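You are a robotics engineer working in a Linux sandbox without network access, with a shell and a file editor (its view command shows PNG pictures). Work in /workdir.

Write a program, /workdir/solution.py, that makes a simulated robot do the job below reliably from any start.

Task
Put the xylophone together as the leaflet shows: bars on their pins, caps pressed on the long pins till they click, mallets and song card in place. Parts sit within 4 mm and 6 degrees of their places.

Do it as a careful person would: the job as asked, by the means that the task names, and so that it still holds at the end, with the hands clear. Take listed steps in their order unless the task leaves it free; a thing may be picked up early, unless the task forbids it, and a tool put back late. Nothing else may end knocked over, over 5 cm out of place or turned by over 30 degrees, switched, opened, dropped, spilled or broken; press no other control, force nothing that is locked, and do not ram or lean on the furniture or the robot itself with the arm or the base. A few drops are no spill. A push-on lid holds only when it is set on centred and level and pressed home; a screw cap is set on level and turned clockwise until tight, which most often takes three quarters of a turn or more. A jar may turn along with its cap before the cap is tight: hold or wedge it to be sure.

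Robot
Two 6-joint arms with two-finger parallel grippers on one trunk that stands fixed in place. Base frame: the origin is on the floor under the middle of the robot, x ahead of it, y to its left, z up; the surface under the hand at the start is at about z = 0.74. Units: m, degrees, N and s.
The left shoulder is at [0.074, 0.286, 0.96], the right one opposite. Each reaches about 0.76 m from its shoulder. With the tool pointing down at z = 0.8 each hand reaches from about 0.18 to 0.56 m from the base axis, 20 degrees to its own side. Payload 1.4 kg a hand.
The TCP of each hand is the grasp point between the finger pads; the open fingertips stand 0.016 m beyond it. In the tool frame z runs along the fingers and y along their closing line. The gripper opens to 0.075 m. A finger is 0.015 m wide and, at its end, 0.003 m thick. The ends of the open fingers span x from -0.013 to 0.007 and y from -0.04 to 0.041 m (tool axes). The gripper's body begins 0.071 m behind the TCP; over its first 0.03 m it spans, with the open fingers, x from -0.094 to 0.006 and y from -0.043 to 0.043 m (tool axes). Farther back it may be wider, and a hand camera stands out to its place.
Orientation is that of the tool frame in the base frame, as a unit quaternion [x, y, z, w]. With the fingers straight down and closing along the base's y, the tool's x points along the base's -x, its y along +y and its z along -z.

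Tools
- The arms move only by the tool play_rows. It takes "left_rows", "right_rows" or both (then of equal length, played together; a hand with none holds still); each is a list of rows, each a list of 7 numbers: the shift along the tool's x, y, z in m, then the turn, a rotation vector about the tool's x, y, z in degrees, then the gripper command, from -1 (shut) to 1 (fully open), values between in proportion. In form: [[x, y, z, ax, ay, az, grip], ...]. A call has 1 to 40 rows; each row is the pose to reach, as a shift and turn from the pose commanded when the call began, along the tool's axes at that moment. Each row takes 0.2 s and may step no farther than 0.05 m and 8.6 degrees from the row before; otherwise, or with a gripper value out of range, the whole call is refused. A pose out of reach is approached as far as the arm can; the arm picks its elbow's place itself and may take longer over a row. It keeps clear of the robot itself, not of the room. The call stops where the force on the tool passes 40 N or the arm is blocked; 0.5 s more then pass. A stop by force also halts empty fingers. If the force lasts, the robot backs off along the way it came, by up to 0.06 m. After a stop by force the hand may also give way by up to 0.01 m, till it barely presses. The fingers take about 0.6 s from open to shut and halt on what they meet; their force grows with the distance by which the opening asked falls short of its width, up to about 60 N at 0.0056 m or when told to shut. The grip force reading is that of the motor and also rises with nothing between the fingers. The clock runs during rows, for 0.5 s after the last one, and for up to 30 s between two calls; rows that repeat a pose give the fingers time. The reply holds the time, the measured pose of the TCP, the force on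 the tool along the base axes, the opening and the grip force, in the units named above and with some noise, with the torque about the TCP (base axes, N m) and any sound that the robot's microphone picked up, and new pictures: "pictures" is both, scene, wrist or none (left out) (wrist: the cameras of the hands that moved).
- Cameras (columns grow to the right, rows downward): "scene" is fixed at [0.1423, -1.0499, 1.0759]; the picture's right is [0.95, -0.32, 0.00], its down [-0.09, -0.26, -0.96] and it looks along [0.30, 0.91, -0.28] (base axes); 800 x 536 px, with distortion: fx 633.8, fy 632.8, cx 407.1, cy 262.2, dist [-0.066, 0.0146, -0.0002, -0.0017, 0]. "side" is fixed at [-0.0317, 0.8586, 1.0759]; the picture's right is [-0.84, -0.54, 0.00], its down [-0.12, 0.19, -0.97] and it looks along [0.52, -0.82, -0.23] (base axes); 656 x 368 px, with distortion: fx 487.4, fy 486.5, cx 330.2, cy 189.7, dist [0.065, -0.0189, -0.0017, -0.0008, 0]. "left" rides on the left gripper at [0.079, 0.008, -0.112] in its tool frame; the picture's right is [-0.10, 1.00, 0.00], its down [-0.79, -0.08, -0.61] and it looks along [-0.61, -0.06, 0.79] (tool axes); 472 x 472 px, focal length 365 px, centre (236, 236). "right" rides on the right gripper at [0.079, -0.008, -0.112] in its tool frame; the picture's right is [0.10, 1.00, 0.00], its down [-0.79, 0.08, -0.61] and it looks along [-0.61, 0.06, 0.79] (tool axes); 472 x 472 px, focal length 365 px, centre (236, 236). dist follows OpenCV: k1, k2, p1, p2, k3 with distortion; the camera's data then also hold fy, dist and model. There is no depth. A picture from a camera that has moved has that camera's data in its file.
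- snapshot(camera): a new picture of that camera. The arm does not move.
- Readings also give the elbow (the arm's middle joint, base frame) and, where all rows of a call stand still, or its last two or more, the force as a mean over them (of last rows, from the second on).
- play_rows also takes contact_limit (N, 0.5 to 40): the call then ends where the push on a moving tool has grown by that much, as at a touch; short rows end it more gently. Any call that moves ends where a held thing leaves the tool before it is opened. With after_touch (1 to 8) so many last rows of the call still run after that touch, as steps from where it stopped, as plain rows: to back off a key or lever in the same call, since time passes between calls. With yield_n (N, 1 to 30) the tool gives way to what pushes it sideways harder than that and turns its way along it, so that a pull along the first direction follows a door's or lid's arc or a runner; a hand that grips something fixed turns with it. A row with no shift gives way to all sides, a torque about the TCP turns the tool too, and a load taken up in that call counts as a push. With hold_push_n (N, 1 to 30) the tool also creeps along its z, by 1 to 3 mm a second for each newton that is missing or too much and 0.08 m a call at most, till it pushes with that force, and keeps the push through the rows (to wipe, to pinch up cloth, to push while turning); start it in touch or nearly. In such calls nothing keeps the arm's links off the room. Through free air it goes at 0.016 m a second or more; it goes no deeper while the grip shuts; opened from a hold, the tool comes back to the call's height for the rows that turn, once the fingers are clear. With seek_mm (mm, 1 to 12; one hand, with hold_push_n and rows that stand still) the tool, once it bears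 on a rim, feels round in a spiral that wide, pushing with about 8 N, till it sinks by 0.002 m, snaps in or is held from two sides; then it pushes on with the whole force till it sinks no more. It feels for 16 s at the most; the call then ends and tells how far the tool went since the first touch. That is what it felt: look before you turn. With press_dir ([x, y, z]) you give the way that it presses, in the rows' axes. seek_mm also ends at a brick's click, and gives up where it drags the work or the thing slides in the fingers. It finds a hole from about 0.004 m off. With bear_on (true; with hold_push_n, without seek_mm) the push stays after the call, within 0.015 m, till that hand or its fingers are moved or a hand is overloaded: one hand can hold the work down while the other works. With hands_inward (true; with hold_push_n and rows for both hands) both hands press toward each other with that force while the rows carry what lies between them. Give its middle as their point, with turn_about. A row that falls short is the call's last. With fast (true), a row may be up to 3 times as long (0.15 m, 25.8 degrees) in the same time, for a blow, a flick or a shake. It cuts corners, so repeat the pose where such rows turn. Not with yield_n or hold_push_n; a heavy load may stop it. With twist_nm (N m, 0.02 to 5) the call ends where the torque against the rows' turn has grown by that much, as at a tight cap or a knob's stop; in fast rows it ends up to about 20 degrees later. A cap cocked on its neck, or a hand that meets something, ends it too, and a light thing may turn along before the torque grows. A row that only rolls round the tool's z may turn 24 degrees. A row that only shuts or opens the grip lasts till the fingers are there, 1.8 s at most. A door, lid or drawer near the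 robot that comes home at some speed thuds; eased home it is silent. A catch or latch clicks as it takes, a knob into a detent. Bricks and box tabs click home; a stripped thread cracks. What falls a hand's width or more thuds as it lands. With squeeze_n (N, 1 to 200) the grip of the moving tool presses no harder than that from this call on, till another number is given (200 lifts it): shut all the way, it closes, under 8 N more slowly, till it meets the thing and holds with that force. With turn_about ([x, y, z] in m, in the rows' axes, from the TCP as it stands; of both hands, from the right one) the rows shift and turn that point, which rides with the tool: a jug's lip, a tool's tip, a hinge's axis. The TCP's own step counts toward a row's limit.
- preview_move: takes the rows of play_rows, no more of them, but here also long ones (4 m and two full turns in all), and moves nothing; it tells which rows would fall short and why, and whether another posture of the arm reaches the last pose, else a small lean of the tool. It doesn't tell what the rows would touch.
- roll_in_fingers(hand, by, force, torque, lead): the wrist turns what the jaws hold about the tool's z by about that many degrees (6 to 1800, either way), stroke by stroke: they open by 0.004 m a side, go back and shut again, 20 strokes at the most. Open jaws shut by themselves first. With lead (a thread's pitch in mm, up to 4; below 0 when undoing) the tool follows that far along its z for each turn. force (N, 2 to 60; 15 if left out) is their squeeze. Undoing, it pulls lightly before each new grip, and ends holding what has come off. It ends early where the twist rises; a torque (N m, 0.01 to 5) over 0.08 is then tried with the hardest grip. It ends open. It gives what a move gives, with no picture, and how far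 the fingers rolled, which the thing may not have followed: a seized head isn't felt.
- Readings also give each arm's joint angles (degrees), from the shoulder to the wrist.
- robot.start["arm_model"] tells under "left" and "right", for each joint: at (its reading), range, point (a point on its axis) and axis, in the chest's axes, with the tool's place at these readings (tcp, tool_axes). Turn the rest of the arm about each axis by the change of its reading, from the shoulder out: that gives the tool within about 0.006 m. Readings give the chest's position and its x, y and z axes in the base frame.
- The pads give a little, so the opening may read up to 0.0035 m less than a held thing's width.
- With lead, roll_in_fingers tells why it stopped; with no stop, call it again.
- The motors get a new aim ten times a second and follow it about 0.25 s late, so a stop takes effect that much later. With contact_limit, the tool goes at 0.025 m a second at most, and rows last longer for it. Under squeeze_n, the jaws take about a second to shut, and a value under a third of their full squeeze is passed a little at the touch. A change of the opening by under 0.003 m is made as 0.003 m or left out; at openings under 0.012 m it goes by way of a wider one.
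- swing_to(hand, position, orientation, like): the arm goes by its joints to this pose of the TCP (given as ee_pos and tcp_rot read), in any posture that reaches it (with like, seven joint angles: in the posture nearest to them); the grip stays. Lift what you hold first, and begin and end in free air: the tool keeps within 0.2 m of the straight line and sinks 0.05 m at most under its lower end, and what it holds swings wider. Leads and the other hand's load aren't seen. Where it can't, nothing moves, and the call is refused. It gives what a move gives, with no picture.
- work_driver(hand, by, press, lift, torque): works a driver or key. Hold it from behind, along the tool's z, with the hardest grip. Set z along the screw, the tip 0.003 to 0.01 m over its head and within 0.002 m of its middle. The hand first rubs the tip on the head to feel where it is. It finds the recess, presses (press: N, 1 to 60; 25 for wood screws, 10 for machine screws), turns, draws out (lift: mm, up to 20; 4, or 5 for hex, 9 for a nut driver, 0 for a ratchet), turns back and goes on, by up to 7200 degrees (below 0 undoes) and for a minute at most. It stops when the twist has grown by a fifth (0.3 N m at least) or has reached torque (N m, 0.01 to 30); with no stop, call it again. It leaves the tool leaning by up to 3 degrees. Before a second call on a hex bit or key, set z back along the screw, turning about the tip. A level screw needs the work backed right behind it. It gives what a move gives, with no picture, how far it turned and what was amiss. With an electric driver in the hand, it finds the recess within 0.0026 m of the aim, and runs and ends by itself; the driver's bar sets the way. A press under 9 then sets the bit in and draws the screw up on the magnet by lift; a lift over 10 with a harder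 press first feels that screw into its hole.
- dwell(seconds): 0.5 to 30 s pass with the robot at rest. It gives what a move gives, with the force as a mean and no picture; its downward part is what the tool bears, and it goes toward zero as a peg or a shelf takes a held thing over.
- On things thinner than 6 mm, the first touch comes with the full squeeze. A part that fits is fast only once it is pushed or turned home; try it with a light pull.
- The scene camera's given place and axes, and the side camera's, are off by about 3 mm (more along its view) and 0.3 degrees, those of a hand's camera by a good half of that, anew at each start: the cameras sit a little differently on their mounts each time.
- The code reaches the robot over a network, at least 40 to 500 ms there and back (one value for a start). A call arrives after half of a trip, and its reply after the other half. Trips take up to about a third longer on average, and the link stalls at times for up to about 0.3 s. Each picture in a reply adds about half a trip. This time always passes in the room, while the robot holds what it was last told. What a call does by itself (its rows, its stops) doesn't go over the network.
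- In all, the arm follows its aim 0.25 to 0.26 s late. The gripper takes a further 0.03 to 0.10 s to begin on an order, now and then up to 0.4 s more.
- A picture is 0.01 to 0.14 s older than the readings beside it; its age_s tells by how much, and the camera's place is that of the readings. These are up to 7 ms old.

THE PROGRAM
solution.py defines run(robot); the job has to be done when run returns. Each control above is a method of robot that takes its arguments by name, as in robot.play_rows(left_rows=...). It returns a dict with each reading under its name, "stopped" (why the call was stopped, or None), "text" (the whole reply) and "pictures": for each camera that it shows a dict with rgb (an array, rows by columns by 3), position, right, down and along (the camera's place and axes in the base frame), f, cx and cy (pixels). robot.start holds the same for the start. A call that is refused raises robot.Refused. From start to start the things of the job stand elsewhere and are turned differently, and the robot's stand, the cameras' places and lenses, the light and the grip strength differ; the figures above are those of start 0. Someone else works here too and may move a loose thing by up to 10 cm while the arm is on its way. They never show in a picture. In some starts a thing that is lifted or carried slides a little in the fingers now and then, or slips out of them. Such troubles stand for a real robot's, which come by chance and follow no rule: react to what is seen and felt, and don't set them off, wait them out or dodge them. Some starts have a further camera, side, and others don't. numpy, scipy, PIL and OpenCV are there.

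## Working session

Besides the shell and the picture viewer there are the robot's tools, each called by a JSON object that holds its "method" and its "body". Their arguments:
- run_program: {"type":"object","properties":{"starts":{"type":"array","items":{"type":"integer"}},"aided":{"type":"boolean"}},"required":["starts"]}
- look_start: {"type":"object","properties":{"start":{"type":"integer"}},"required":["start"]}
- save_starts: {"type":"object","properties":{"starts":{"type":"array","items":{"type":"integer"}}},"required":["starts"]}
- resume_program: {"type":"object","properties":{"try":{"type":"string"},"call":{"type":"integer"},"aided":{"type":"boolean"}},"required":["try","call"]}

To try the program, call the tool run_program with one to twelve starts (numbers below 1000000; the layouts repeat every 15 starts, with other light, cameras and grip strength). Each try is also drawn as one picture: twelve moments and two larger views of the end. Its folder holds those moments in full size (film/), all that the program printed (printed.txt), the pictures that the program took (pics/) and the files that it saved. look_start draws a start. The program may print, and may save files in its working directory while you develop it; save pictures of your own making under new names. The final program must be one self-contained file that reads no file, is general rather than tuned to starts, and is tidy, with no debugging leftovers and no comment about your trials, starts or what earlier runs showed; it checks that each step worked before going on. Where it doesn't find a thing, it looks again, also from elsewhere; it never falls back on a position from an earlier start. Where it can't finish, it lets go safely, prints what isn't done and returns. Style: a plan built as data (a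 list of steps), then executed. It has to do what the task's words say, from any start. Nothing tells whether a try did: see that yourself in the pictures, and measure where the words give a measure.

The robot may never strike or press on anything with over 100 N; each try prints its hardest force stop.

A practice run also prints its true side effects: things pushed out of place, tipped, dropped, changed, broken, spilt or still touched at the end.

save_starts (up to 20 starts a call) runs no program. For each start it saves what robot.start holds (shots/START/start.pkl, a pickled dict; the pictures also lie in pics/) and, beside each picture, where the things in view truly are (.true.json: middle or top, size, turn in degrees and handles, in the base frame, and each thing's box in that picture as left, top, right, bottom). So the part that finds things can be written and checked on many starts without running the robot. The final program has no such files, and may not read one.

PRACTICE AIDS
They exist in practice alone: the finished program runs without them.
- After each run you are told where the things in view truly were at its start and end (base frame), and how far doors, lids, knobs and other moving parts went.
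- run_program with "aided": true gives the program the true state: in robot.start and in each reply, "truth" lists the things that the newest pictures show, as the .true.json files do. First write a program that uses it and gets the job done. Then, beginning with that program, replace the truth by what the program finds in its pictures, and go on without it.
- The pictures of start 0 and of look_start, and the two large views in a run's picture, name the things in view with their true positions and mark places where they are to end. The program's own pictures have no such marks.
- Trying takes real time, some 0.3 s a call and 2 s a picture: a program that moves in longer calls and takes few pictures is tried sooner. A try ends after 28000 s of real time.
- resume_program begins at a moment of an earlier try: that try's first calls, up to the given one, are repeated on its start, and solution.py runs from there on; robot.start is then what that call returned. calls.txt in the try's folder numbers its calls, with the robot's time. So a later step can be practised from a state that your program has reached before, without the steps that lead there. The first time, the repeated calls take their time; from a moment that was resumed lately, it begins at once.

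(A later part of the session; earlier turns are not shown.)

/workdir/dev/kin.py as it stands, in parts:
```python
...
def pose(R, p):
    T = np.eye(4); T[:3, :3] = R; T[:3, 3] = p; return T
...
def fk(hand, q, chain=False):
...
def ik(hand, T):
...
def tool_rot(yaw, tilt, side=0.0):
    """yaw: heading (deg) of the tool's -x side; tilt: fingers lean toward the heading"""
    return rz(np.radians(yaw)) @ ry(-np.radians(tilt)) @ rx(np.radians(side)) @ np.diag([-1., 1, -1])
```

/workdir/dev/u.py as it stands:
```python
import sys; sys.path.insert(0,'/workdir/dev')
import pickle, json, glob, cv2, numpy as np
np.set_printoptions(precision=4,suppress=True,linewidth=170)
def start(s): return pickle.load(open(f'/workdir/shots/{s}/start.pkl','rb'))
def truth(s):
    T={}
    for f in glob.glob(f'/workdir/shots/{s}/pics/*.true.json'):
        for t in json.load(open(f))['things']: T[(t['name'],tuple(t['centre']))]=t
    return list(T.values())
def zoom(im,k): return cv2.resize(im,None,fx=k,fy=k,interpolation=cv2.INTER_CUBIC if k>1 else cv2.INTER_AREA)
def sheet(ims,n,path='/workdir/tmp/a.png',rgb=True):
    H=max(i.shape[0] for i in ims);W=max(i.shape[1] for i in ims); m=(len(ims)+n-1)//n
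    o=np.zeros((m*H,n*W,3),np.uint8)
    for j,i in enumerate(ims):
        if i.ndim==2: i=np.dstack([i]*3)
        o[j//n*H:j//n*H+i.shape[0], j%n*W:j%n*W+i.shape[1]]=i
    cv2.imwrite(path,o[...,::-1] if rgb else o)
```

```bash
cd /workdir
cat > dev/expc.py <<'EOF'
import pickle, time
LOG = []
class A:
    def __init__(s, robot, h):
        s.robot, s.h, s.grip, s.cmd = robot, h, 1.0, None
    def note(s, tag, r):
        r = dict(r); r['cmd'] = s.cmd.copy(); r['hand'] = s.h; r['grip'] = s.grip; r['real'] = time.time(); LOG.append((tag, r)); s.r = r
        if r.get('stopped'): print(tag, 'STOP', r['stopped'])
        return r
    def q(s): return np.delete(s.r[s.h + '_joint angles'], 2)
    def T(s): return pose(Rot.from_quat(s.r[s.h + '_tcp_rot']).as_matrix(), s.r[s.h + '_ee_pos'])
    def swing(s, T, tag='swing'):
        like = [float(v) for v in np.insert(ik(s.h, T), 2, 0.0)]
        r = s.robot.swing_to(hand=s.h, position=T[:3, 3].tolist(), orientation=Rot.from_matrix(T[:3, :3]).as_quat().tolist(), like=like)
        s.cmd = T; return s.note(tag, r)
    def play(s, Ts, tag='play', **kw):
        rows = []
        for T in Ts:
            D = np.linalg.inv(s.cmd) @ T
            rows.append([*D[:3, 3].tolist(), *Rot.from_matrix(D[:3, :3]).as_rotvec(degrees=True).tolist(), s.grip])
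        r = s.robot.play_rows(**{s.h + '_rows': rows}, **kw); s.cmd = Ts[-1]
        return s.note(tag, r)
    def line(s, T, tag='line', step=0.03, hold=1, **kw):
        w = Rot.from_matrix(s.cmd[:3, :3].T @ T[:3, :3]).as_rotvec(); d = T[:3, 3] - s.cmd[:3, 3]
        n = max(1, int(np.ceil(max(np.linalg.norm(d) / step, np.degrees(np.linalg.norm(w)) / 7))))
        return s.play([pose(s.cmd[:3, :3] @ Rot.from_rotvec(w * k / n).as_matrix(), s.cmd[:3, 3] + d * k / n) for k in range(1, n + 1)] + [T] * hold, tag, **kw)
    def still(s, n=1, tag='still', **kw): return s.play([s.cmd] * n, tag, **kw)
EOF
cat > dev/exp2.py <<'EOF'
def run(robot):
    LOG.append(('start', robot.start))
    fr = [t for t in robot.start['truth'] if 'frame' in t['name']][0]
    c = np.array(fr['centre'])
    R_, L_ = A(robot, 'right'), A(robot, 'left')
    R_.swing(pose(tool_rot(-30, 0), [0.27, -0.45, 0.98]))
    a = L_
    T0 = pose(tool_rot(-20, 5), [c[0] - 0.04, c[1] + 0.08, 0.87])
    a.swing(T0)
    for i in range(4): a.still(1, 'settle')
    q0 = ik(a.h, T0)
    sg = np.array([1, 1, 1, 1, 1, 1.]) * [0.4, 1, 1, 1, 1, 1]
    seq = list(np.arange(0.4, 2.9, 0.4)) + list(np.arange(2.4, -1.7, -0.4)) + list(np.arange(-1.2, 1.3, 0.4))
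    sg = sg * [1, -1, 1, 1, 1, 1]
    for k, v in enumerate(seq):
        a.play([fk(a.h, q0 + v * sg)], 'stair')
        a.still(1, 'stair2', **({'pictures': 'wrist'} if k % 2 == 0 else {}))
    rng = np.random.default_rng(0)
    for k in range(10):
        q = q0 + rng.uniform(-1, 1, 6) * [3, 2, 2, 3, 3, 3]
        a.line(fk(a.h, q), 'rand', hold=0); a.still(1, 'rand2'); a.still(3, 'rand3')
    for k in range(4):
        q = q0 + rng.uniform(-1, 1, 6) * [3, 2, 2, 3, 3, 3]
        a.line(fk(a.h, q), 'pre', hold=0)
        a.play([fk(a.h, q + np.array([.6, -1.6, 1.4, 1.6, 1.6, 1.6]) * (1 - j / 10) * (-1) ** j) for j in range(11) for _ in range(2)], 'dither')
    a.line(pose(tool_rot(-20, 0), [0.33, 0.3, 0.95]), 'away')
    for g in (0.5, 0.2, -0.1, -0.36, -0.6, -0.9, -1, 1):
        a.grip = g; a.still(2, 'grip'); a.still(1, 'grip2', pictures='wrist')
    # push the frame at its near edge
    a.grip = -1
    a.line(pose(tool_rot(0, 0), [c[0] - 0.145, c[1] + 0.01, 0.84]), 'over')
    a.line(pose(tool_rot(0, 0), [c[0] - 0.145, c[1] + 0.01, 0.80]), 'over')
    a.line(pose(tool_rot(0, 0), [c[0] - 0.145, c[1] + 0.01, 0.72]), 'touch', step=0.004, hold=0, contact_limit=8)
    print(a.r['text'])
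    for i in range(2): a.still(1, 'after')
    T = a.T(); a.cmd = T.copy(); T = T.copy(); T[2, 3] += 0.006
    a.line(T, 'up'); 
    for i in range(12):
        T = T.copy(); T[0, 3] += 0.008
        a.line(T, 'push', step=0.004)
        print(a.r['left_ee_pos'], a.r['left_ft_force'])
        if a.r['stopped'] or abs(a.r['left_ft_force'][0]) > 25: break
    a.still(1, 'pushed', pictures='both')
    T = a.T(); a.cmd = T.copy(); T = T.copy(); T[0, 3] -= 0.03; T[2, 3] += 0.15
    a.line(T, 'up')
    pickle.dump(LOG, open('log.pkl', 'wb'))
EOF
cat dev/kin.py dev/expc.py dev/exp2.py > solution.py
```

```text
(no output)
```

{"method": "run_program", "body": {"starts": [14,9], "aided": true}}

```text
start 14: the program ran to its end; ended at 195 s after 131 calls; force stops 0; side effects: none; picture: runs/003_start14/film.png
truly, at the start (base frame, m): xylophone frame middle [0.53, 0.0, 0.769], turned -90.0 degrees; xylophone bar middle [0.497, 0.55, 0.745], turned -90.0 degrees; xylophone bar middle [0.594, -0.576, 0.745], turned -65.0 degrees; xylophone bar middle [0.579, 0.245, 0.745], turned -81.0 degrees; xylophone bar middle [0.659, -0.348, 0.745], turned 45.0 degrees; xylophone bar middle [0.588, 0.341, 0.745], turned 51.0 degrees; xylophone bar middle [0.508, -0.32, 0.745], turned -62.0 degrees; xylophone bar middle [0.444, 0.258, 0.745], turned -45.0 degrees; xylophone bar middle [0.32, -0.182, 0.745], turned -116.0 degrees; xylophone mallet middle [0.388, -0.333, 0.748], turned 154.0 degrees; xylophone mallet middle [0.553, -0.565, 0.748], turned -152.0 degrees; song card middle [0.487, 0.449, 0.781], turned 8.0 degrees; pin cap middle [0.28, 0.363, 0.747], turned -102.0 degrees; pin cap middle [0.421, 0.373, 0.747], turned -121.0 degrees; pin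 cap middle [0.284, 0.095, 0.747], turned -163.0 degrees; pin cap middle [0.722, 0.362, 0.747], turned 138.0 degrees
truly, at the end (base frame, m): xylophone frame middle [0.56, 0.0, 0.769], turned -90.0 degrees; xylophone bar middle [0.497, 0.55, 0.745], turned -90.0 degrees; xylophone bar middle [0.594, -0.576, 0.745], turned -65.0 degrees; xylophone bar middle [0.579, 0.245, 0.745], turned -81.0 degrees; xylophone bar middle [0.659, -0.348, 0.745], turned 45.0 degrees; xylophone bar middle [0.588, 0.341, 0.745], turned 51.0 degrees; xylophone bar middle [0.508, -0.32, 0.745], turned -62.0 degrees; xylophone bar middle [0.444, 0.258, 0.745], turned -45.0 degrees; xylophone bar middle [0.32, -0.182, 0.745], turned -116.0 degrees; xylophone mallet middle [0.388, -0.333, 0.748], turned 154.0 degrees; xylophone mallet middle [0.553, -0.565, 0.748], turned -152.0 degrees; song card middle [0.487, 0.449, 0.781], turned 8.0 degrees; pin cap middle [0.28, 0.363, 0.747], turned -102.0 degrees; pin cap middle [0.421, 0.373, 0.747], turned -121.0 degrees; pin cap middle [0.284, 0.095, 0.747], turned -163.0 degrees; pin cap middle [0.722, 0.362, 0.747], turned 138.0 degrees
touch STOP stopped in row 20 (left hand): the force on the tool changed by as much as was asked; the commanded pose now lies on the row's line, as far along as the tool got
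clock: 167.1
left_ee_pos: [0.3901, 0.0086, 0.7571]
left_tcp_rot: [0.003, 1.0, -0.004, 0.009]
left_ft_force: [0.1, 0.2, 1.4]
left_ft_torque: [0.0, -0.07, 0.01]
left_opening: 0.0
left_grip_force: 43.1
left_joint angles: [38.0, 56.8, 0.0, 71.9, 50.2, 90.2, 37.7]
left_elbow: [0.2499, 0.152, 1.1039]
right_ee_pos: [0.2698, -0.4506, 0.9797]
right_tcp_rot: [0.261, 0.965, 0.0, -0.001]
right_ft_force: [1.4, 0.9, -0.9]
right_ft_torque: [0.01, 0.01, 0.0]
right_opening: 0.075
right_grip_force: 0.1
right_joint angles: [-34.8, 6.6, 0.0, 97.6, 75.8, 90.1, -4.6]
right_elbow: [0.102, -0.329, 1.222]
left joints allow a turn about the tool's z of: [160.0, -80.0]
chest position: [0.0001, -0.0, 0.96]
chest axes: [[1.0, 0.0, 0.0], [0.0, 1.0, 0.0], [0.0, 0.0, 1.0]]
stopped in row 20 (left hand): the force on the tool changed by as much as was asked; the commanded pose now lies on the row's line, as far along as the tool got
[0.3954, 0.0068, 0.7637] [-5.7, 3.4, 0.4]
[0.4042, 0.0056, 0.7683] [-7.2, 4.3, 1.2]
[0.4053, 0.0064, 0.7683] [-9.1, 5.1, 1.1]
[0.4062, 0.0065, 0.7686] [-10.8, 5.6, 1.1]
[0.407, 0.0066, 0.7688] [-11.5, 6.1, 1.7]
[0.4078, 0.0068, 0.769] [-13.1, 5.4, 1.8]
[0.4085, 0.0066, 0.7692] [-14.5, 6.7, 1.6]
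[0.4172, 0.007, 0.7701] [-14.7, 6.8, 0.8]
[0.4265, 0.0058, 0.77] [-14.4, 6.0, 1.7]
[0.4365, 0.004, 0.77] [-9.3, 1.4, 2.7]
[0.4361, 0.0045, 0.7697] [-7.1, 0.3, 2.0]
[0.4359, 0.005, 0.7698] [-6.9, 0.8, 2.8]

start 9: the program ran to its end; ended at 160 s after 131 calls; force stops 0; side effects: none; picture: runs/003_start9/film.png
truly, at the start (base frame, m): xylophone frame middle [0.542, 0.135, 0.769], turned -92.0 degrees; xylophone bar middle [0.313, 0.476, 0.745], turned 142.0 degrees; xylophone bar middle [0.71, -0.153, 0.745], turned -51.0 degrees; xylophone bar middle [0.543, 0.347, 0.745], turned -94.0 degrees; xylophone bar middle [0.319, 0.014, 0.745], turned 172.0 degrees; xylophone bar middle [0.737, 0.584, 0.745], turned -166.0 degrees; xylophone bar middle [0.537, -0.189, 0.745], turned 71.0 degrees; xylophone bar middle [0.514, 0.508, 0.745], turned 22.0 degrees; xylophone bar middle [0.568, -0.094, 0.745], turned -79.0 degrees; xylophone mallet middle [0.737, -0.133, 0.757], turned 22.0 degrees; xylophone mallet middle [0.504, -0.18, 0.757], turned -170.0 degrees; song card middle [0.538, 0.638, 0.781], turned -19.0 degrees; pin cap middle [0.378, 0.37, 0.747], turned -82.0 degrees; pin cap middle [0.509, 0.413, 0.747], turned -40.0 degrees; pin cap middle [0.67, 0.462, 0.747], turned 173.0 degrees; pin cap middle [0.299, 0.26, 0.747], turned 114.0 degrees
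truly, at the end (base frame, m): xylophone frame middle [0.569, 0.135, 0.769], turned -92.0 degrees; xylophone bar middle [0.313, 0.476, 0.745], turned 142.0 degrees; xylophone bar middle [0.71, -0.153, 0.745], turned -51.0 degrees; xylophone bar middle [0.543, 0.347, 0.745], turned -94.0 degrees; xylophone bar middle [0.319, 0.014, 0.745], turned 172.0 degrees; xylophone bar middle [0.737, 0.584, 0.745], turned -166.0 degrees; xylophone bar middle [0.537, -0.189, 0.745], turned 71.0 degrees; xylophone bar middle [0.514, 0.508, 0.745], turned 22.0 degrees; xylophone bar middle [0.568, -0.094, 0.745], turned -79.0 degrees; xylophone mallet middle [0.737, -0.133, 0.757], turned 22.0 degrees; xylophone mallet middle [0.504, -0.18, 0.757], turned -170.0 degrees; song card middle [0.538, 0.638, 0.781], turned -19.0 degrees; pin cap middle [0.378, 0.37, 0.747], turned -82.0 degrees; pin cap middle [0.509, 0.413, 0.747], turned -40.0 degrees; pin cap middle [0.67, 0.462, 0.747], turned 173.0 degrees; pin cap middle [0.299, 0.26, 0.747], turned 114.0 degrees
touch STOP stopped in row 20 (left hand): the force on the tool changed by as much as was asked; the commanded pose now lies on the row's line, as far along as the tool got
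clock: 136.2
left_ee_pos: [0.4024, 0.1435, 0.7562]
left_tcp_rot: [0.002, 1.0, -0.01, 0.008]
left_ft_force: [-0.2, 0.2, 1.1]
left_ft_torque: [0.0, -0.07, 0.0]
left_opening: 0.0
left_grip_force: 44.9
left_joint angles: [21.8, 45.4, 0.0, 94.4, 39.0, 89.3, 21.6]
left_elbow: [0.253, 0.2231, 1.146]
right_ee_pos: [0.2705, -0.4518, 0.9789]
right_tcp_rot: [0.256, 0.967, -0.003, 0.002]
right_ft_force: [-0.6, 0.0, -0.5]
right_ft_torque: [-0.01, -0.02, -0.02]
right_opening: 0.0751
right_grip_force: 0.0
right_joint angles: [-34.7, 6.5, 0.0, 97.8, 75.3, 90.3, -5.1]
right_elbow: [0.101, -0.3289, 1.2219]
left joints allow a turn about the tool's z of: [140.0, -100.0]
chest position: [0.0001, 0.0001, 0.9601]
chest axes: [[1.0, 0.0, 0.0], [0.0, 1.0, 0.0], [0.0, 0.0, 1.0]]
stopped in row 20 (left hand): the force on the tool changed by as much as was asked; the commanded pose now lies on the row's line, as far along as the tool got
[0.4079, 0.143, 0.7617] [-4.3, 1.7, 0.2]
[0.415, 0.1406, 0.7664] [-6.3, 1.9, 1.4]
[0.4157, 0.1407, 0.7668] [-8.2, 0.6, 2.1]
[0.4166, 0.1408, 0.7671] [-9.2, 1.2, 2.7]
[0.4173, 0.1408, 0.7677] [-11.6, 1.7, 2.0]
[0.418, 0.1411, 0.7677] [-12.7, 1.4, 2.0]
[0.4187, 0.1413, 0.7681] [-14.3, 1.2, 2.5]
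[0.4193, 0.1413, 0.7683] [-14.1, 1.5, 3.6]
[0.431, 0.1429, 0.7689] [-14.3, 1.4, 2.6]
[0.4375, 0.1425, 0.769] [-15.1, 2.3, 2.7]
[0.447, 0.1422, 0.7694] [-15.0, 2.4, 2.0]
[0.4478, 0.1419, 0.7694] [-17.3, 3.1, 2.4]
```

```bash
cd /workdir; cat > tmp/t.py <<'EOF'
import sys; sys.path.insert(0,'/workdir/dev')
from fit0 import *
np.set_printoptions(precision=1,suppress=True,linewidth=170,floatmode='fixed')
for s in (14,9):
  L=pickle.load(open(f'/workdir/runs/003_start{s}/log.pkl','rb'))
  print(s,L[1][1]['real']%10000,L[-1][1]['real']%10000)
  q0=ik('left',L[2][1]['cmd']); pr=None
  for t,r in L[2:]:
    q=np.delete(r['left_joint angles'],2); qc=ik('left',r['cmd'])
    if (s==14 and t in('swing','settle','stair2','rand','rand3','dither')) or (s==9 and t in ('rand','rand3','dither')):
        print(t,r['clock'],'%.1f'%(r['real']-pr['real']) if pr else '','cmd',qc-q0 if t=='stair2' else '','err',q-qc,'d',q-np.delete(pr['left_joint angles'],2) if pr else '')
    if t=='grip2' and s==14: print(r['grip'],r['left_opening'],r['left_grip_force'])
    pr=r
EOF
python3 tmp/t.py
```

```text
14 7255.319866657257 7427.783141136169
swing 3.5  cmd  err [ 0.9 -1.0  0.6 -1.1 -0.4 -1.7] d 
settle 4.6 0.7 cmd  err [ 0.2 -1.0  0.6 -0.4 -0.4 -0.6] d [-0.7  0.0  0.0  0.7  0.0  1.1]
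settle 5.7 0.7 cmd  err [ 0.2 -1.0  0.6 -0.4 -0.4 -0.6] d [0.0 0.0 0.0 0.0 0.0 0.0]
settle 6.9 1.1 cmd  err [ 0.2 -0.9  0.5 -0.4 -0.4 -0.6] d [ 0.0  0.1 -0.1  0.0  0.0  0.0]
settle 8.0 0.7 cmd  err [ 0.2 -0.9  0.5 -0.4 -0.4 -0.6] d [0.0 0.0 0.0 0.0 0.0 0.0]
stair2 10.2 1.2 cmd [ 0.2 -0.4  0.4  0.4  0.4  0.4] err [ 0.0 -0.8  0.7 -0.9 -0.7 -0.5] d [0.0 0.0 0.1 0.0 0.0 0.1]
stair2 12.9 1.1 cmd [ 0.3 -0.8  0.8  0.8  0.8  0.8] err [-0.0 -0.3 -0.2  0.1 -0.7 -0.4] d [ 0.0 -0.1  0.1  0.0  0.0  0.0]
stair2 15.0 1.1 cmd [ 0.5 -1.2  1.2  1.2  1.2  1.2] err [-0.2 -0.1  0.1 -0.5 -1.0 -0.7] d [-0.1  0.0  0.2  0.0  0.0  0.0]
stair2 17.4 0.7 cmd [ 0.6 -1.6  1.6  1.6  1.6  1.6] err [-0.2  0.5 -0.6 -0.2 -1.0 -0.5] d [0.0 0.0 0.1 0.1 0.0 0.1]
stair2 19.6 1.1 cmd [ 0.8 -2.0  2.0  2.0  2.0  2.0] err [-0.3  0.7 -0.7 -0.8 -0.6 -0.5] d [0.0 0.0 0.0 0.0 0.2 0.0]
stair2 22.1 0.7 cmd [ 1.0 -2.4  2.4  2.4  2.4  2.4] err [-0.4  0.9  0.1 -1.0 -0.6 -0.4] d [ 0.0 -0.1  0.0  0.1  0.1  0.1]
stair2 24.2 1.6 cmd [ 1.1 -2.8  2.8  2.8  2.8  2.8] err [-0.3  1.2 -0.0 -1.0 -0.6 -0.3] d [ 0.1 -0.1  0.1  0.0  0.1  0.2]
stair2 26.6 0.7 cmd [ 1.0 -2.4  2.4  2.4  2.4  2.4] err [-0.2  0.9  0.3 -0.4 -0.3  0.0] d [ 0.0  0.0  0.0  0.0  0.0 -0.1]
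stair2 28.8 1.1 cmd [ 0.8 -2.0  2.0  2.0  2.0  2.0] err [-0.1  0.6  0.6 -0.0  0.0  0.3] d [ 0.0  0.0  0.0  0.0  0.0 -0.1]
stair2 31.6 0.8 cmd [ 0.6 -1.6  1.6  1.6  1.6  1.6] err [-0.0  0.2  0.8 -0.1  0.4  0.5] d [ 0.0 -0.1  0.0  0.0  0.0  0.0]
stair2 33.9 1.2 cmd [ 0.5 -1.2  1.2  1.2  1.2  1.2] err [ 0.1 -0.3  1.4 -0.1  0.7  0.3] d [ 0.0  0.0  0.0 -0.2  0.0 -0.1]
stair2 36.3 0.8 cmd [ 0.3 -0.8  0.8  0.8  0.8  0.8] err [ 0.2 -0.2 -0.3  0.7  0.8  0.4] d [ 0.0  0.1 -0.6  0.1 -0.1 -0.1]
stair2 38.6 1.2 cmd [ 0.2 -0.4  0.4  0.4  0.4  0.4] err [ 0.3 -0.7  0.2  1.0  0.8  0.5] d [0.0 0.0 0.1 0.0 0.0 0.0]
stair2 41.0 1.4 cmd [ 0.0 -0.0  0.0 -0.0  0.0  0.0] err [ 0.2 -1.3  1.0 -0.3  0.7  0.3] d [-0.1  0.0  0.0 -0.6 -0.2 -0.1]
stair2 43.2 1.3 cmd [-0.2  0.4 -0.4 -0.4 -0.4 -0.4] err [ 0.2 -0.8 -0.0  0.6  0.7  0.3] d [-0.1  0.1 -0.2  0.1 -0.1 -0.1]
stair2 45.6 0.8 cmd [-0.3  0.8 -0.8 -0.8 -0.8 -0.8] err [ 0.3 -0.9 -0.0  1.0  1.0  0.4] d [ 0.0  0.0  0.0  0.0  0.0 -0.1]
stair2 47.9 1.3 cmd [-0.5  1.2 -1.2 -1.2 -1.2 -1.2] err [ 0.4 -1.0  0.3  1.1  0.8  0.3] d [ 0.0  0.0  0.0 -0.1 -0.2 -0.1]
stair2 50.2 0.9 cmd [-0.6  1.6 -1.6 -1.6 -1.6 -1.6] err [ 0.2 -0.9 -0.1  0.4  0.7  0.2] d [-0.1  0.2 -0.5 -0.4 -0.2 -0.2]
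stair2 52.5 1.9 cmd [-0.5  1.2 -1.2 -1.2 -1.2 -1.2] err [ 0.2 -0.6 -0.3 -0.1  0.3 -0.2] d [0.0 0.0 0.0 0.0 0.0 0.0]
stair2 54.9 0.9 cmd [-0.3  0.8 -0.8 -0.8 -0.8 -0.8] err [ 0.0 -0.3 -0.5 -0.6  0.0 -0.5] d [0.0 0.0 0.0 0.0 0.0 0.0]
stair2 57.2 1.4 cmd [-0.2  0.4 -0.4 -0.4 -0.4 -0.4] err [-0.0  0.1 -0.7 -0.6 -0.3 -0.3] d [0.0 0.0 0.1 0.1 0.0 0.2]
stair2 59.8 0.8 cmd [ 0.0 -0.0  0.0 -0.0  0.0  0.0] err [-0.1  0.3 -0.2 -0.6 -0.6 -0.4] d [ 0.0 -0.1  0.1  0.0  0.1  0.2]
stair2 62.1 1.4 cmd [ 0.2 -0.4  0.4  0.4  0.4  0.4] err [-0.3  0.6 -0.2 -1.0 -0.9 -0.6] d [0.0 0.0 0.0 0.1 0.1 0.1]
stair2 64.5 1.2 cmd [ 0.3 -0.8  0.8  0.8  0.8  0.8] err [-0.3  1.1 -0.7 -0.5 -0.8 -0.7] d [0.0 0.0 0.0 0.0 0.1 0.1]
stair2 66.8 1.4 cmd [ 0.5 -1.2  1.2  1.2  1.2  1.2] err [-0.4  1.3  0.3 -0.7 -0.8 -0.5] d [ 0.0  0.0 -0.1  0.3  0.0  0.2]
rand 68.1 1.1 cmd  err [-0.4  1.1  2.5  1.0 -0.9 -0.8] d [ 0.3  0.1 -0.8 -2.4  0.6  0.9]
rand3 70.7 1.5 cmd  err [-0.3  1.2  1.4  0.2 -0.7 -0.6] d [0.0 0.0 0.0 0.0 0.0 0.0]
rand 71.9 0.9 cmd  err [-0.1 -0.9  0.2 -1.8 -0.7  1.1] d [ 0.0 -0.3  0.8  3.5  0.0 -3.7]
rand3 74.5 1.1 cmd  err [-0.1 -0.9  0.6 -1.3 -0.6  0.5] d [0.0 0.0 0.1 0.0 0.0 0.0]
rand 75.9 1.4 cmd  err [-0.2  1.1  1.1  0.4 -0.8 -0.9] d [ 1.4 -0.7  1.2 -2.8  0.1  1.8]
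rand3 78.4 1.2 cmd  err [-0.2  0.6  1.4 -0.4 -0.6 -0.4] d [0.0 0.0 0.1 0.0 0.0 0.0]
rand 79.6 1.0 cmd  err [ 0.1 -0.5  2.0  0.2  0.4 -0.6] d [-3.0  0.4 -2.2  0.2 -0.2  0.4]
rand3 82.3 1.1 cmd  err [-0.1 -0.5  2.1 -0.1  0.4 -0.4] d [0.0 0.0 0.0 0.0 0.0 0.0]
rand 83.6 1.0 cmd  err [-0.4 -0.6 -0.5 -1.6  0.3 -0.5] d [ 1.6 -0.2  1.3  3.7  0.0  0.0]
rand3 86.2 3.4 cmd  err [-0.3 -0.6 -0.5 -0.9  0.3 -0.5] d [0.0 0.0 0.0 0.0 0.0 0.0]
rand 87.2 0.8 cmd  err [-0.5 -0.3  1.9  0.6  0.9  0.7] d [ 0.2  0.3 -1.0 -0.1 -0.4 -0.9]
rand3 89.9 1.1 cmd  err [-0.3 -0.3  1.5  0.4  0.8  0.2] d [0.1 0.0 0.0 0.0 0.0 0.0]
rand 91.2 1.2 cmd  err [ 0.2 -1.5 -0.8  0.8  0.4  0.2] d [-0.7  0.8  0.8 -1.8 -0.1  0.1]
rand3 93.9 0.9 cmd  err [-0.0 -1.2 -0.7  0.7  0.4  0.1] d [ 0.0  0.0  0.0  0.0  0.0 -0.1]
rand 95.1 0.8 cmd  err [-0.4  1.1  1.0 -1.3  1.1 -0.7] d [ 0.3  0.1 -0.4  1.2 -1.4  1.0]
rand3 97.8 0.9 cmd  err [-0.4  1.0  1.0 -0.8  0.8 -0.5] d [ 0.0 -0.1  0.0  0.0  0.0  0.0]
rand 99.0 0.8 cmd  err [ 0.0 -1.1 -0.1  0.9 -1.3  0.8] d [-2.7 -0.1  0.5 -2.2  1.8 -2.1]
rand3 101.6 0.9 cmd  err [-0.2 -1.1  0.2  0.1 -0.9  0.4] d [0.0 0.0 0.0 0.0 0.0 0.0]
rand 102.9 1.5 cmd  err [-0.3  1.8  1.2 -1.3  1.3  0.2] d [ 1.4  0.1 -0.4  2.0 -1.6 -0.2]
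rand3 105.5 0.9 cmd  err [-0.2  1.8  0.6 -0.4  0.6  0.2] d [ 0.0  0.0 -0.1  0.0  0.0  0.0]
dither 112.2 3.5 cmd  err [-0.0 -0.1 -0.2 -0.1 -0.1  0.0] d [ 0.3 -1.8 -1.4 -0.8 -0.4  0.9]
dither 118.8 3.7 cmd  err [ 0.0 -0.3 -0.9  0.6 -0.2 -0.1] d [-0.2  1.1 -0.6 -0.4  0.7  0.4]
dither 125.3 3.8 cmd  err [-0.0 -0.5 -0.0 -0.5 -0.1 -0.0] d [ 0.5  0.2 -0.1  1.1  0.0  0.4]
dither 131.6 3.6 cmd  err [ 0.0 -0.2  0.3  0.0  0.0 -0.1] d [ 0.4 -1.4 -0.1  1.0 -0.4 -0.8]
0.5 0.0561 0.2
0.2 0.0449 0.1
-0.1 0.034 0.0
-0.36 0.0239 0.1
-0.6 0.0149 0.0
-0.9 0.004 0.1
-1 0.0 42.8
1 0.075 0.1
9 7254.266991853714 7400.658991098404
rand 52.6 1.0 cmd  err [-0.6  1.2  0.5  1.4 -0.9 -0.7] d [ 0.2  0.2 -2.2 -1.8  0.4  1.1]
rand3 54.8 1.0 cmd  err [-0.5  1.2  0.4  1.2 -0.8 -0.4] d [0.0 0.0 0.0 0.0 0.0 0.0]
rand 55.9 1.3 cmd  err [-0.3 -0.6 -1.5 -1.0 -0.6  1.4] d [ 0.0  0.0  0.2  3.3  0.3 -3.6]
rand3 58.1 1.0 cmd  err [-0.3 -0.6 -1.3 -0.3 -0.6  0.6] d [0.0 0.0 0.0 0.0 0.0 0.0]
rand 59.0 0.8 cmd  err [-0.4  2.0 -0.9  1.3 -0.8 -0.9] d [ 1.4 -0.2  1.1 -3.0  0.0  1.7]
rand3 61.2 1.4 cmd  err [-0.4  1.9 -0.9  1.0 -0.8 -0.6] d [0.0 0.0 0.0 0.0 0.0 0.0]
rand 62.1 0.8 cmd  err [ 0.5  0.4  1.2  0.8  0.2 -0.9] d [-2.5  0.1 -0.7 -0.5 -0.1  0.4]
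rand3 64.3 1.0 cmd  err [ 0.1  0.5  0.8  0.7  0.2 -0.9] d [0.0 0.0 0.0 0.0 0.0 0.0]
rand 65.4 0.9 cmd  err [-0.4  0.5 -1.4 -0.8  0.1 -0.7] d [ 1.4 -0.2  1.7  3.6  0.0  0.2]
rand3 67.5 1.1 cmd  err [-0.3  0.5 -1.3 -0.3  0.1 -0.7] d [0.0 0.0 0.0 0.0 0.0 0.0]
rand 68.4 0.7 cmd  err [-0.5  0.5  1.4  0.9  0.8  1.0] d [ 0.3  0.1 -0.8 -0.3 -0.3 -0.4]
rand3 70.6 0.9 cmd  err [-0.4  0.5  1.2  0.5  0.6  0.4] d [ 0.0  0.0  0.0 -0.1  0.0 -0.1]
rand 71.7 1.2 cmd  err [ 0.5 -1.4 -1.0  1.1  0.3  0.4] d [-0.3  0.1  1.0 -1.6  0.0  0.1]
rand3 73.8 0.9 cmd  err [ 0.4 -1.4 -0.6  0.7  0.3  0.4] d [0.0 0.0 0.1 0.0 0.0 0.0]
rand 74.7 0.7 cmd  err [-0.0  0.8  1.3 -1.1  1.2 -0.8] d [ 0.2  0.0 -0.3  1.4 -1.2  0.6]
rand3 76.9 1.1 cmd  err [-0.0  0.8  1.2 -0.7  0.7 -0.5] d [0.0 0.0 0.0 0.0 0.0 0.0]
rand 78.0 1.4 cmd  err [ 0.3 -1.1 -0.3  0.9 -1.2  1.0] d [-2.8  0.0  0.1 -2.3  2.0 -1.9]
rand3 80.2 1.0 cmd  err [ 0.2 -1.1 -0.3  0.3 -0.6  0.7] d [0.0 0.0 0.0 0.0 0.0 0.0]
rand 81.2 0.9 cmd  err [-0.5  1.6  0.9 -1.0  1.2  0.6] d [ 0.9  0.0 -0.1  2.0 -2.1 -0.1]
rand3 83.4 3.0 cmd  err [-0.4  1.5  0.9 -0.5  0.8  0.6] d [ 0.0 -0.1  0.0  0.0  0.0  0.0]
dither 89.3 3.9 cmd  err [-0.1  0.6  0.4 -0.0  0.1  0.1] d [ 0.3 -0.8 -0.1 -0.8 -0.3  1.5]
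dither 95.5 3.4 cmd  err [ 0.1 -0.2  0.2  0.2  0.1 -0.0] d [-0.3  1.0  0.8 -0.9  1.1  0.9]
dither 101.6 3.1 cmd  err [-0.1 -0.2  0.4 -0.1 -0.1 -0.1] d [ 0.4  0.0  0.6  1.1 -0.1  0.3]
dither 107.6 3.5 cmd  err [-0.0 -0.1  0.5 -0.0  0.1  0.0] d [ 0.4 -1.7  1.0  0.5 -0.3 -0.8]
```

```bash
cd /workdir; cat > tmp/t.py <<'EOF'
import sys; sys.path.insert(0,'/workdir/dev')
from fit0 import *
np.set_printoptions(precision=2,suppress=True,linewidth=190,floatmode='fixed')
for s in (14,9):
  L=pickle.load(open(f'/workdir/runs/003_start{s}/log.pkl','rb'))
  T0=L[2][1]['cmd'];q0=ik('left',T0); print(q0)
  for t,r in L[2:]:
    T=pose(Rot.from_quat(r['left_tcp_rot']).as_matrix(),r['left_ee_pos'])
    q=np.delete(r['left_joint angles'],2); qc=ik('left',r['cmd'])
    if t in('stair2','dither'):
        print(t[:2],'c %5.1f'%(qc-q0)[2],'q',q-q0,'ikq',(ik('left',T)-q0)[1:4],'perr',(T-r['cmd'])[:3,3]*1000,'F',np.array(r['left_ft_force']))
EOF
python3 tmp/t.py
```

```text
[26.69 63.32 32.51 79.20 90.58  6.66]
st c   0.4 q [ 0.21 -1.22  1.09 -0.50 -0.28 -0.06] ikq [-1.17  0.91 -0.44] perr [ 1.75 -2.79  3.91] F [ 2.20 -0.70  1.10]
st c   0.8 q [ 0.31 -1.12  0.59  0.90  0.12  0.44] ikq [-1.28  0.92  0.63] perr [ 0.11 -1.90  3.32] F [-1.80  1.70 -0.10]
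st c   1.2 q [ 0.31 -1.32  1.29  0.70  0.22  0.54] ikq [-1.22  1.09  0.76] perr [ 1.36 -2.22  0.41] F [ 4.30 -2.60  1.40]
st c   1.6 q [ 0.41 -1.12  0.99  1.40  0.62  1.14] ikq [-1.37  1.35  1.15] perr [ 1.91 -1.56 -1.10] F [-1.20 -0.40  0.80]
st c   2.0 q [ 0.51 -1.32  1.29  1.20  1.42  1.54] ikq [-1.25  1.12  1.38] perr [ 4.77 -1.02 -2.83] F [ 4.80 -2.80  0.80]
st c   2.4 q [ 0.61 -1.52  2.49  1.40  1.82  2.04] ikq [-1.41  2.31  1.48] perr [ 2.92 -0.39 -7.96] F [ 5.10 -2.00  0.20]
st c   2.8 q [ 0.81 -1.62  2.79  1.80  2.22  2.54] ikq [-1.36  2.39  2.09] perr [  2.57  -0.28 -10.10] F [ 9.00 -3.50  0.40]
st c   2.4 q [ 0.81 -1.52  2.69  2.00  2.12  2.44] ikq [-1.36  2.38  2.17] perr [-0.08  0.81 -8.16] F [ 4.70 -3.10  0.00]
st c   2.0 q [ 0.71 -1.42  2.59  2.00  2.02  2.34] ikq [-1.19  2.03  2.33] perr [-1.93  2.08 -6.33] F [ 1.60  0.20 -0.90]
st c   1.6 q [ 0.61 -1.42  2.39  1.50  2.02  2.14] ikq [-1.42  2.40  1.46] perr [-1.89  1.94 -4.60] F [-2.70  1.30 -1.00]
st c   1.2 q [ 0.61 -1.52  2.59  1.10  1.92  1.54] ikq [-1.43  2.46  1.15] perr [-3.14  2.68 -3.09] F [ 2.10 -2.00 -0.30]
st c   0.8 q [ 0.51 -1.02  0.49  1.50  1.62  1.24] ikq [-0.82 -0.02  1.82] perr [-0.89  1.10  3.82] F [-8.50  4.30 -1.60]
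st c   0.4 q [ 0.51 -1.12  0.59  1.40  1.22  0.94] ikq [-1.15  0.67  1.31] perr [-3.65  1.01  5.31] F [-5.80  2.40 -0.90]
st c   0.0 q [ 0.21 -1.32  0.99 -0.30  0.72  0.34] ikq [-1.23  0.82 -0.20] perr [-0.30 -0.10  6.60] F [ 2.70 -1.80  0.90]
st c  -0.4 q [ 0.01 -0.42 -0.41  0.20  0.32 -0.06] ikq [-0.25 -0.73  0.33] perr [-0.75  0.47  6.78] F [-9.50  4.70 -1.00]
st c  -0.8 q [ 0.01 -0.12 -0.81  0.20  0.22 -0.36] ikq [ 0.06 -1.13  0.43] perr [-2.70  0.93  7.74] F [-9.40  4.20 -1.60]
st c  -1.2 q [-0.09  0.18 -0.91 -0.10 -0.38 -0.86] ikq [ 0.21 -1.00 -0.05] perr [-3.95  1.07  7.60] F [-7.40  3.30  0.00]
st c  -1.6 q [-0.39  0.68 -1.71 -1.20 -0.88 -1.36] ikq [ 0.70 -1.68 -1.18] perr [-0.30 -0.60  7.85] F [-7.40  2.50 -0.40]
st c  -1.2 q [-0.29  0.58 -1.51 -1.30 -0.88 -1.36] ikq [ 0.66 -1.62 -1.18] perr [ 1.95 -1.23  6.10] F [-3.80  1.20 -0.20]
st c  -0.8 q [-0.29  0.48 -1.31 -1.40 -0.78 -1.26] ikq [ 0.57 -1.40 -1.31] perr [ 4.20 -2.07  4.14] F [ 1.00 -0.10  0.50]
st c  -0.4 q [-0.19  0.48 -1.11 -1.00 -0.68 -0.66] ikq [ 0.41 -1.07 -1.08] perr [ 4.45 -2.93  2.48] F [ 2.00 -1.30  0.90]
st c   0.0 q [-0.09  0.28 -0.21 -0.60 -0.58 -0.36] ikq [ 0.27 -0.18 -0.61] perr [ 2.00 -2.20 -1.70] F [ 3.80 -1.70  0.10]
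st c   0.4 q [-0.09  0.18  0.19 -0.60 -0.48 -0.16] ikq [-0.03  0.57 -0.80] perr [ 3.35 -1.89 -4.09] F [ 5.90 -2.10  1.40]
st c   0.8 q [0.01 0.28 0.09 0.30 0.02 0.14] ikq [0.08 0.37 0.12] perr [ 3.11 -0.60 -5.58] F [ 4.30 -0.60  0.50]
st c   1.2 q [0.11 0.08 1.49 0.50 0.42 0.74] ikq [0.03 1.58 0.44] perr [  0.46   1.18 -11.59] F [ 2.60 -1.30 -1.00]
di c  -1.6 q [-0.59 -1.32 -1.81  0.40 -1.28  1.04] ikq [-1.23 -1.95  0.51] perr [ 0.73 -0.71  1.51] F [-7.50  3.10 -2.30]
di c  -0.5 q [-1.79  1.48 -1.41 -1.80  0.62  2.44] ikq [ 1.47 -1.47 -1.74] perr [ 1.08 -0.68  6.45] F [-4.70  1.40  0.60]
di c  -0.0 q [-0.39  1.28 -0.01 -0.90  0.62  2.94] ikq [ 1.40 -0.28 -0.70] perr [ 2.68 -1.03  4.34] F [ 4.00 -1.70  1.30]
di c   1.0 q [ 2.71 -0.32  1.29 -0.00  0.22  1.64] ikq [-0.51  1.55 -0.17] perr [-0.53  0.54  0.69] F [ 0.60 -0.20  0.50]
[11.44 49.61 58.18 67.26 89.26 -8.53]
st c   0.4 q [ 0.26 -0.81  1.12 -0.56 -0.06 -0.37] ikq [-0.78  1.06 -0.51] perr [ 1.15 -2.10 -0.20] F [-1.40  0.20 -0.20]
st c   0.8 q [ 0.26 -0.81  1.12  0.04 -0.06 -0.07] ikq [-0.81  1.06  0.09] perr [ 1.60 -1.91 -1.30] F [ 0.10  0.40 -0.70]
st c   1.2 q [ 0.36 -0.81  1.12  0.84  0.34  0.43] ikq [-0.92  1.23  0.72] perr [ 1.26 -1.55 -2.51] F [ 0.80 -1.30 -1.00]
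st c   1.6 q [ 0.56 -0.91  1.12  1.04  0.74  0.93] ikq [-0.95  1.28  0.95] perr [ 3.01 -1.79 -3.93] F [ 3.70  0.40 -0.40]
st c   2.0 q [ 0.56 -0.91  1.52  1.14  1.14  1.43] ikq [-0.89  1.39  1.25] perr [ 4.17 -1.26 -6.26] F [ 7.40 -0.70  0.50]
st c   2.4 q [ 0.56 -1.01  1.82  1.74  1.64  1.73] ikq [-1.09  1.99  1.56] perr [ 3.62  0.26 -8.50] F [ 8.20 -2.10  0.70]
st c   2.8 q [ 0.66 -1.31  2.32  1.84  2.04  2.13] ikq [-1.35  2.39  1.78] perr [ 4.38  1.16 -9.64] F [ 9.30 -1.60  1.00]
st c   2.4 q [ 0.66 -1.31  2.22  1.84  2.04  2.13] ikq [-1.33  2.39  1.77] perr [ 1.42  1.26 -8.10] F [ 4.10 -0.30  0.10]
st c   2.0 q [ 0.66 -1.31  2.22  1.84  1.94  2.13] ikq [-1.26  2.26  1.83] perr [-1.33  1.34 -6.46] F [ 2.60 -0.50 -0.80]
st c   1.6 q [ 0.66 -1.21  2.12  1.94  1.94  2.13] ikq [-1.14  1.97  1.99] perr [-3.89  1.31 -4.53] F [-4.40  1.70 -1.90]
st c   1.2 q [ 0.56 -1.21  1.82  1.84  1.84  1.73] ikq [-1.15  1.82  1.91] perr [-5.64  2.15 -2.31] F [-5.10  1.50 -1.30]
st c   0.8 q [ 0.46 -1.11  1.22  1.84  1.44  1.63] ikq [-1.06  1.02  2.02] perr [-5.60  1.99  1.70] F [-7.40  1.40 -1.30]
st c   0.4 q [ 0.36 -1.11  1.22  1.14  1.04  0.93] ikq [-1.05  1.04  1.30] perr [-5.65  1.20  2.80] F [-5.60  0.50 -0.40]
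st c   0.0 q [ 0.36 -1.01  0.42  0.54  0.64  0.63] ikq [-0.97  0.39  0.59] perr [-3.00 -0.50  6.00] F [-4.50  0.90  0.00]
st c  -0.4 q [ 0.16 -0.91  0.42  0.24  0.24  0.23] ikq [-0.88  0.32  0.34] perr [-4.65 -0.42  7.09] F [-7.30  1.10 -1.30]
st c  -0.8 q [ 0.06 -0.31  0.12  0.04 -0.16 -0.17] ikq [-0.36  0.15 -0.03] perr [-6.10 -0.75  5.27] F [-9.20  1.40 -1.20]
st c  -1.2 q [-0.24 -0.01 -0.18 -0.46 -0.56 -0.67] ikq [ 0.05 -0.29 -0.34] perr [-6.04  0.40  5.34] F [-9.40  1.80 -1.30]
st c  -1.6 q [-0.34  0.39 -0.58 -0.86 -1.06 -1.07] ikq [ 0.28 -0.35 -0.97] perr [-6.38  0.13  5.20] F [-8.90  0.60 -0.70]
st c  -1.2 q [-0.34  0.29 -0.48 -1.06 -0.96 -0.97] ikq [ 0.24 -0.32 -1.19] perr [-2.64 -0.40  3.74] F [-1.10 -0.50  0.80]
st c  -0.8 q [-0.34  0.39 -0.58 -0.96 -0.96 -0.97] ikq [ 0.39 -0.59 -0.96] perr [ 0.30 -0.55  2.17] F [-6.00  0.80 -1.10]
st c  -0.4 q [-0.14  0.29 -0.18 -1.06 -0.86 -0.97] ikq [ 0.30 -0.22 -1.01] perr [ 1.85 -0.92 -0.21] F [-0.10  0.20 -0.30]
st c   0.0 q [-0.14  0.29 -0.18 -0.46 -0.86 -0.57] ikq [ 0.27 -0.23 -0.40] perr [ 2.20 -1.10 -1.30] F [-0.40 -0.50  0.20]
st c   0.4 q [-0.04  0.29 -0.18  0.04 -0.26  0.03] ikq [ 0.18 -0.07 -0.01] perr [ 2.95 -0.50 -2.70] F [ 3.20 -1.30  0.10]
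st c   0.8 q [-0.04  0.19  0.22  0.04  0.14  0.23] ikq [0.13 0.26 0.06] perr [ 4.30  0.09 -5.20] F [ 6.80 -0.80  0.40]
st c   1.2 q [0.06 0.09 0.82 0.34 0.54 0.63] ikq [0.21 0.65 0.51] perr [ 3.56  1.35 -8.71] F [ 6.90 -1.40 -0.60]
di c  -1.6 q [-0.64 -0.61 -1.28  0.44 -1.16  1.13] ikq [-0.47 -1.50  0.66] perr [-2.26  0.89 -6.13] F [-0.30  0.40 -1.10]
di c  -0.5 q [-1.74  1.59 -0.38 -2.16  0.84  2.53] ikq [ 1.60 -0.40 -2.10] perr [-1.50 -0.08  0.83] F [ 1.80 -0.30  0.90]
di c  -0.0 q [-0.44  1.59  0.42 -0.56  0.64  2.83] ikq [ 1.45  0.67 -0.74] perr [-1.16  0.62 -0.02] F [-3.40  0.30 -0.80]
di c   1.0 q [ 2.66 -0.21  1.52 -0.06  0.24  1.73] ikq [-0.34  1.71 -0.14] perr [-2.18  0.93 -1.42] F [-3.80  1.10 -0.40]
```

```bash
cd /workdir; cat > tmp/t.py <<'EOF'
import sys; sys.path.insert(0,'/workdir/dev')
from fit0 import *
np.set_printoptions(precision=2,suppress=True,linewidth=190,floatmode='fixed')
for s in (14,9):
  L=pickle.load(open(f'/workdir/runs/003_start{s}/log.pkl','rb'))
  E=[];TT=[]
  for t,r in L[2:]:
    q=np.delete(r['left_joint angles'],2); qc=ik('left',r['cmd'])
    T,p,a=fk('left',q,True); J=np.r_[np.cross(a,T[:3,3]-p).T,a.T]
    tau=J.T@np.r_[r['left_ft_force'],r['left_ft_torque']]
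    if t in('stair2','rand3','rand2','settle','dither'): E.append(qc-q);TT.append(tau)
    if s==14 and t in('stair2','rand3'): print(t[:2],qc-q,tau)
  E=np.array(E);TT=np.array(TT)
  for j in range(6):
    c=np.polyfit(np.radians(E[:,j]),TT[:,j],1); print(j,c,np.corrcoef(E[:,j],TT[:,j])[0,1].round(2),np.std(TT[:,j]-np.polyval(c,np.radians(E[:,j]))).round(3))
EOF
python3 tmp/t.py
```

```text
st [-0.05  0.82 -0.69  0.90  0.68  0.46] [-0.13 -0.73 -0.75 -0.56  0.02 -0.06]
st [ 0.01  0.32  0.21 -0.10  0.68  0.36] [-0.29  0.23  0.50  0.56  0.06 -0.08]
st [ 0.17  0.12 -0.09  0.50  0.98  0.66] [ 0.21 -1.00 -1.30 -1.12 -0.13 -0.00]
st [ 0.23 -0.48  0.61  0.20  0.98  0.46] [ 0.47 -0.33 -0.03  0.20 -0.20 -0.00]
st [ 0.29 -0.68  0.71  0.80  0.58  0.46] [ 0.18 -0.90 -1.40 -1.39 -0.12  0.01]
st [ 0.35 -0.88 -0.09  1.00  0.58  0.36] [-0.20 -0.61 -1.25 -1.36  0.02 -0.04]
st [ 0.31 -1.18  0.01  1.00  0.58  0.26] [-0.46 -1.06 -2.17 -2.35  0.11  0.01]
st [ 0.15 -0.88 -0.29  0.40  0.28 -0.04] [ 0.23 -0.48 -1.17 -1.34 -0.09  0.11]
st [ 0.09 -0.58 -0.59  0.00 -0.02 -0.34] [-0.46  0.31 -0.07 -0.33  0.20 -0.00]
st [ 0.03 -0.18 -0.79  0.10 -0.42 -0.54] [0.01 0.69 0.83 0.67 0.03 0.01]
st [-0.13  0.32 -1.39  0.10 -0.72 -0.34] [ 0.36 -0.04 -0.46 -0.62 -0.08  0.08]
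st [-0.19  0.22  0.31 -0.70 -0.82 -0.44] [-0.00  1.47  2.27  2.22  0.03 -0.02]
st [-0.35  0.72 -0.19 -1.00 -0.82 -0.54] [ 0.21  0.93  1.49  1.50 -0.03  0.02]
st [-0.21  1.32 -0.99  0.30 -0.72 -0.34] [ 0.12 -0.61 -0.80 -0.69  0.00  0.09]
st [-0.17  0.82  0.01 -0.60 -0.72 -0.34] [-0.02  1.36  2.39  2.55  0.07  0.02]
st [-0.33  0.92  0.01 -1.00 -1.02 -0.44] [0.19 1.67 2.52 2.52 0.02 0.02]
st [-0.39  1.02 -0.29 -1.10 -0.82 -0.34] [0.18 0.76 1.71 2.02 0.01 0.00]
st [-0.25  0.92  0.11 -0.40 -0.72 -0.24] [ 0.49  0.90  1.70  1.90 -0.11  0.07]
st [-0.19  0.62  0.31  0.10 -0.32  0.16] [ 0.30  0.36  0.77  0.88 -0.06  0.03]
st [-0.03  0.32  0.51  0.60 -0.02  0.46] [-0.13 -0.36 -0.35 -0.26  0.07 -0.06]
st [ 0.03 -0.08  0.71  0.60  0.28  0.26] [ 0.16 -0.68 -0.74 -0.60 -0.07 -0.02]
st [ 0.09 -0.28  0.21  0.60  0.58  0.36] [-0.04 -0.47 -0.94 -1.06 -0.04 -0.05]
st [ 0.25 -0.58  0.21  1.00  0.88  0.56] [-0.35 -1.26 -1.66 -1.51  0.08 -0.05]
st [ 0.31 -1.08  0.71  0.50  0.78  0.66] [-0.64 -0.66 -1.02 -1.03  0.14 -0.08]
st [ 0.37 -1.28 -0.29  0.70  0.78  0.46] [ 0.03  0.09 -0.49 -0.82 -0.03 -0.02]
ra [ 0.31 -1.20 -1.43 -0.20  0.66  0.64] [-0.19  1.49  1.15  0.58  0.02 -0.09]
ra [ 0.13  0.94 -0.61  1.31  0.58 -0.52] [-0.51 -0.94 -1.03 -0.81  0.12 -0.00]
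ra [ 0.23 -0.64 -1.37  0.36  0.56  0.41] [ 0.07 -1.21 -2.34 -2.48 -0.06 -0.00]
ra [ 0.09  0.51 -2.08  0.15 -0.39  0.45] [ 0.39  0.30  0.34  0.30 -0.09 -0.05]
ra [ 0.28  0.56  0.50  0.89 -0.30  0.47] [-0.09 -1.13 -0.89 -0.45  0.07 -0.04]
ra [ 0.32  0.28 -1.55 -0.37 -0.77 -0.17] [-0.12  1.37  1.70  1.50  0.09  0.00]
ra [ 0.01  1.18  0.75 -0.65 -0.39 -0.10] [ 0.20 -1.02 -0.43  0.18 -0.00  0.02]
ra [ 0.36 -1.03 -1.02  0.84 -0.76  0.50] [-0.39  0.65  0.25 -0.15  0.20 -0.05]
ra [ 0.19  1.05 -0.24 -0.06  0.94 -0.38] [-0.33 -1.21 -1.00 -0.52  0.07  0.03]
ra [ 0.21 -1.78 -0.59  0.38 -0.63 -0.22] [-0.26  1.44  0.87  0.16  0.15  0.03]
0 [-32.91   0.03] -0.47 0.232
1 [-2.99  0.13] -0.04 0.989
2 [-11.53   0.08] -0.11 1.353
3 [-79.78   0.43] -0.6 1.072
4 [-1.83  0.01] -0.22 0.088
5 [-4.87  0.00] -0.72 0.033
0 [-24.37   0.03] -0.41 0.25
1 [5.80 0.30] 0.11 0.888
2 [-92.16   0.01] -0.82 0.832
3 [-45.89   0.20] -0.44 1.051
4 [-4.78 -0.00] -0.44 0.097
5 [-5.86  0.01] -0.8 0.043
```

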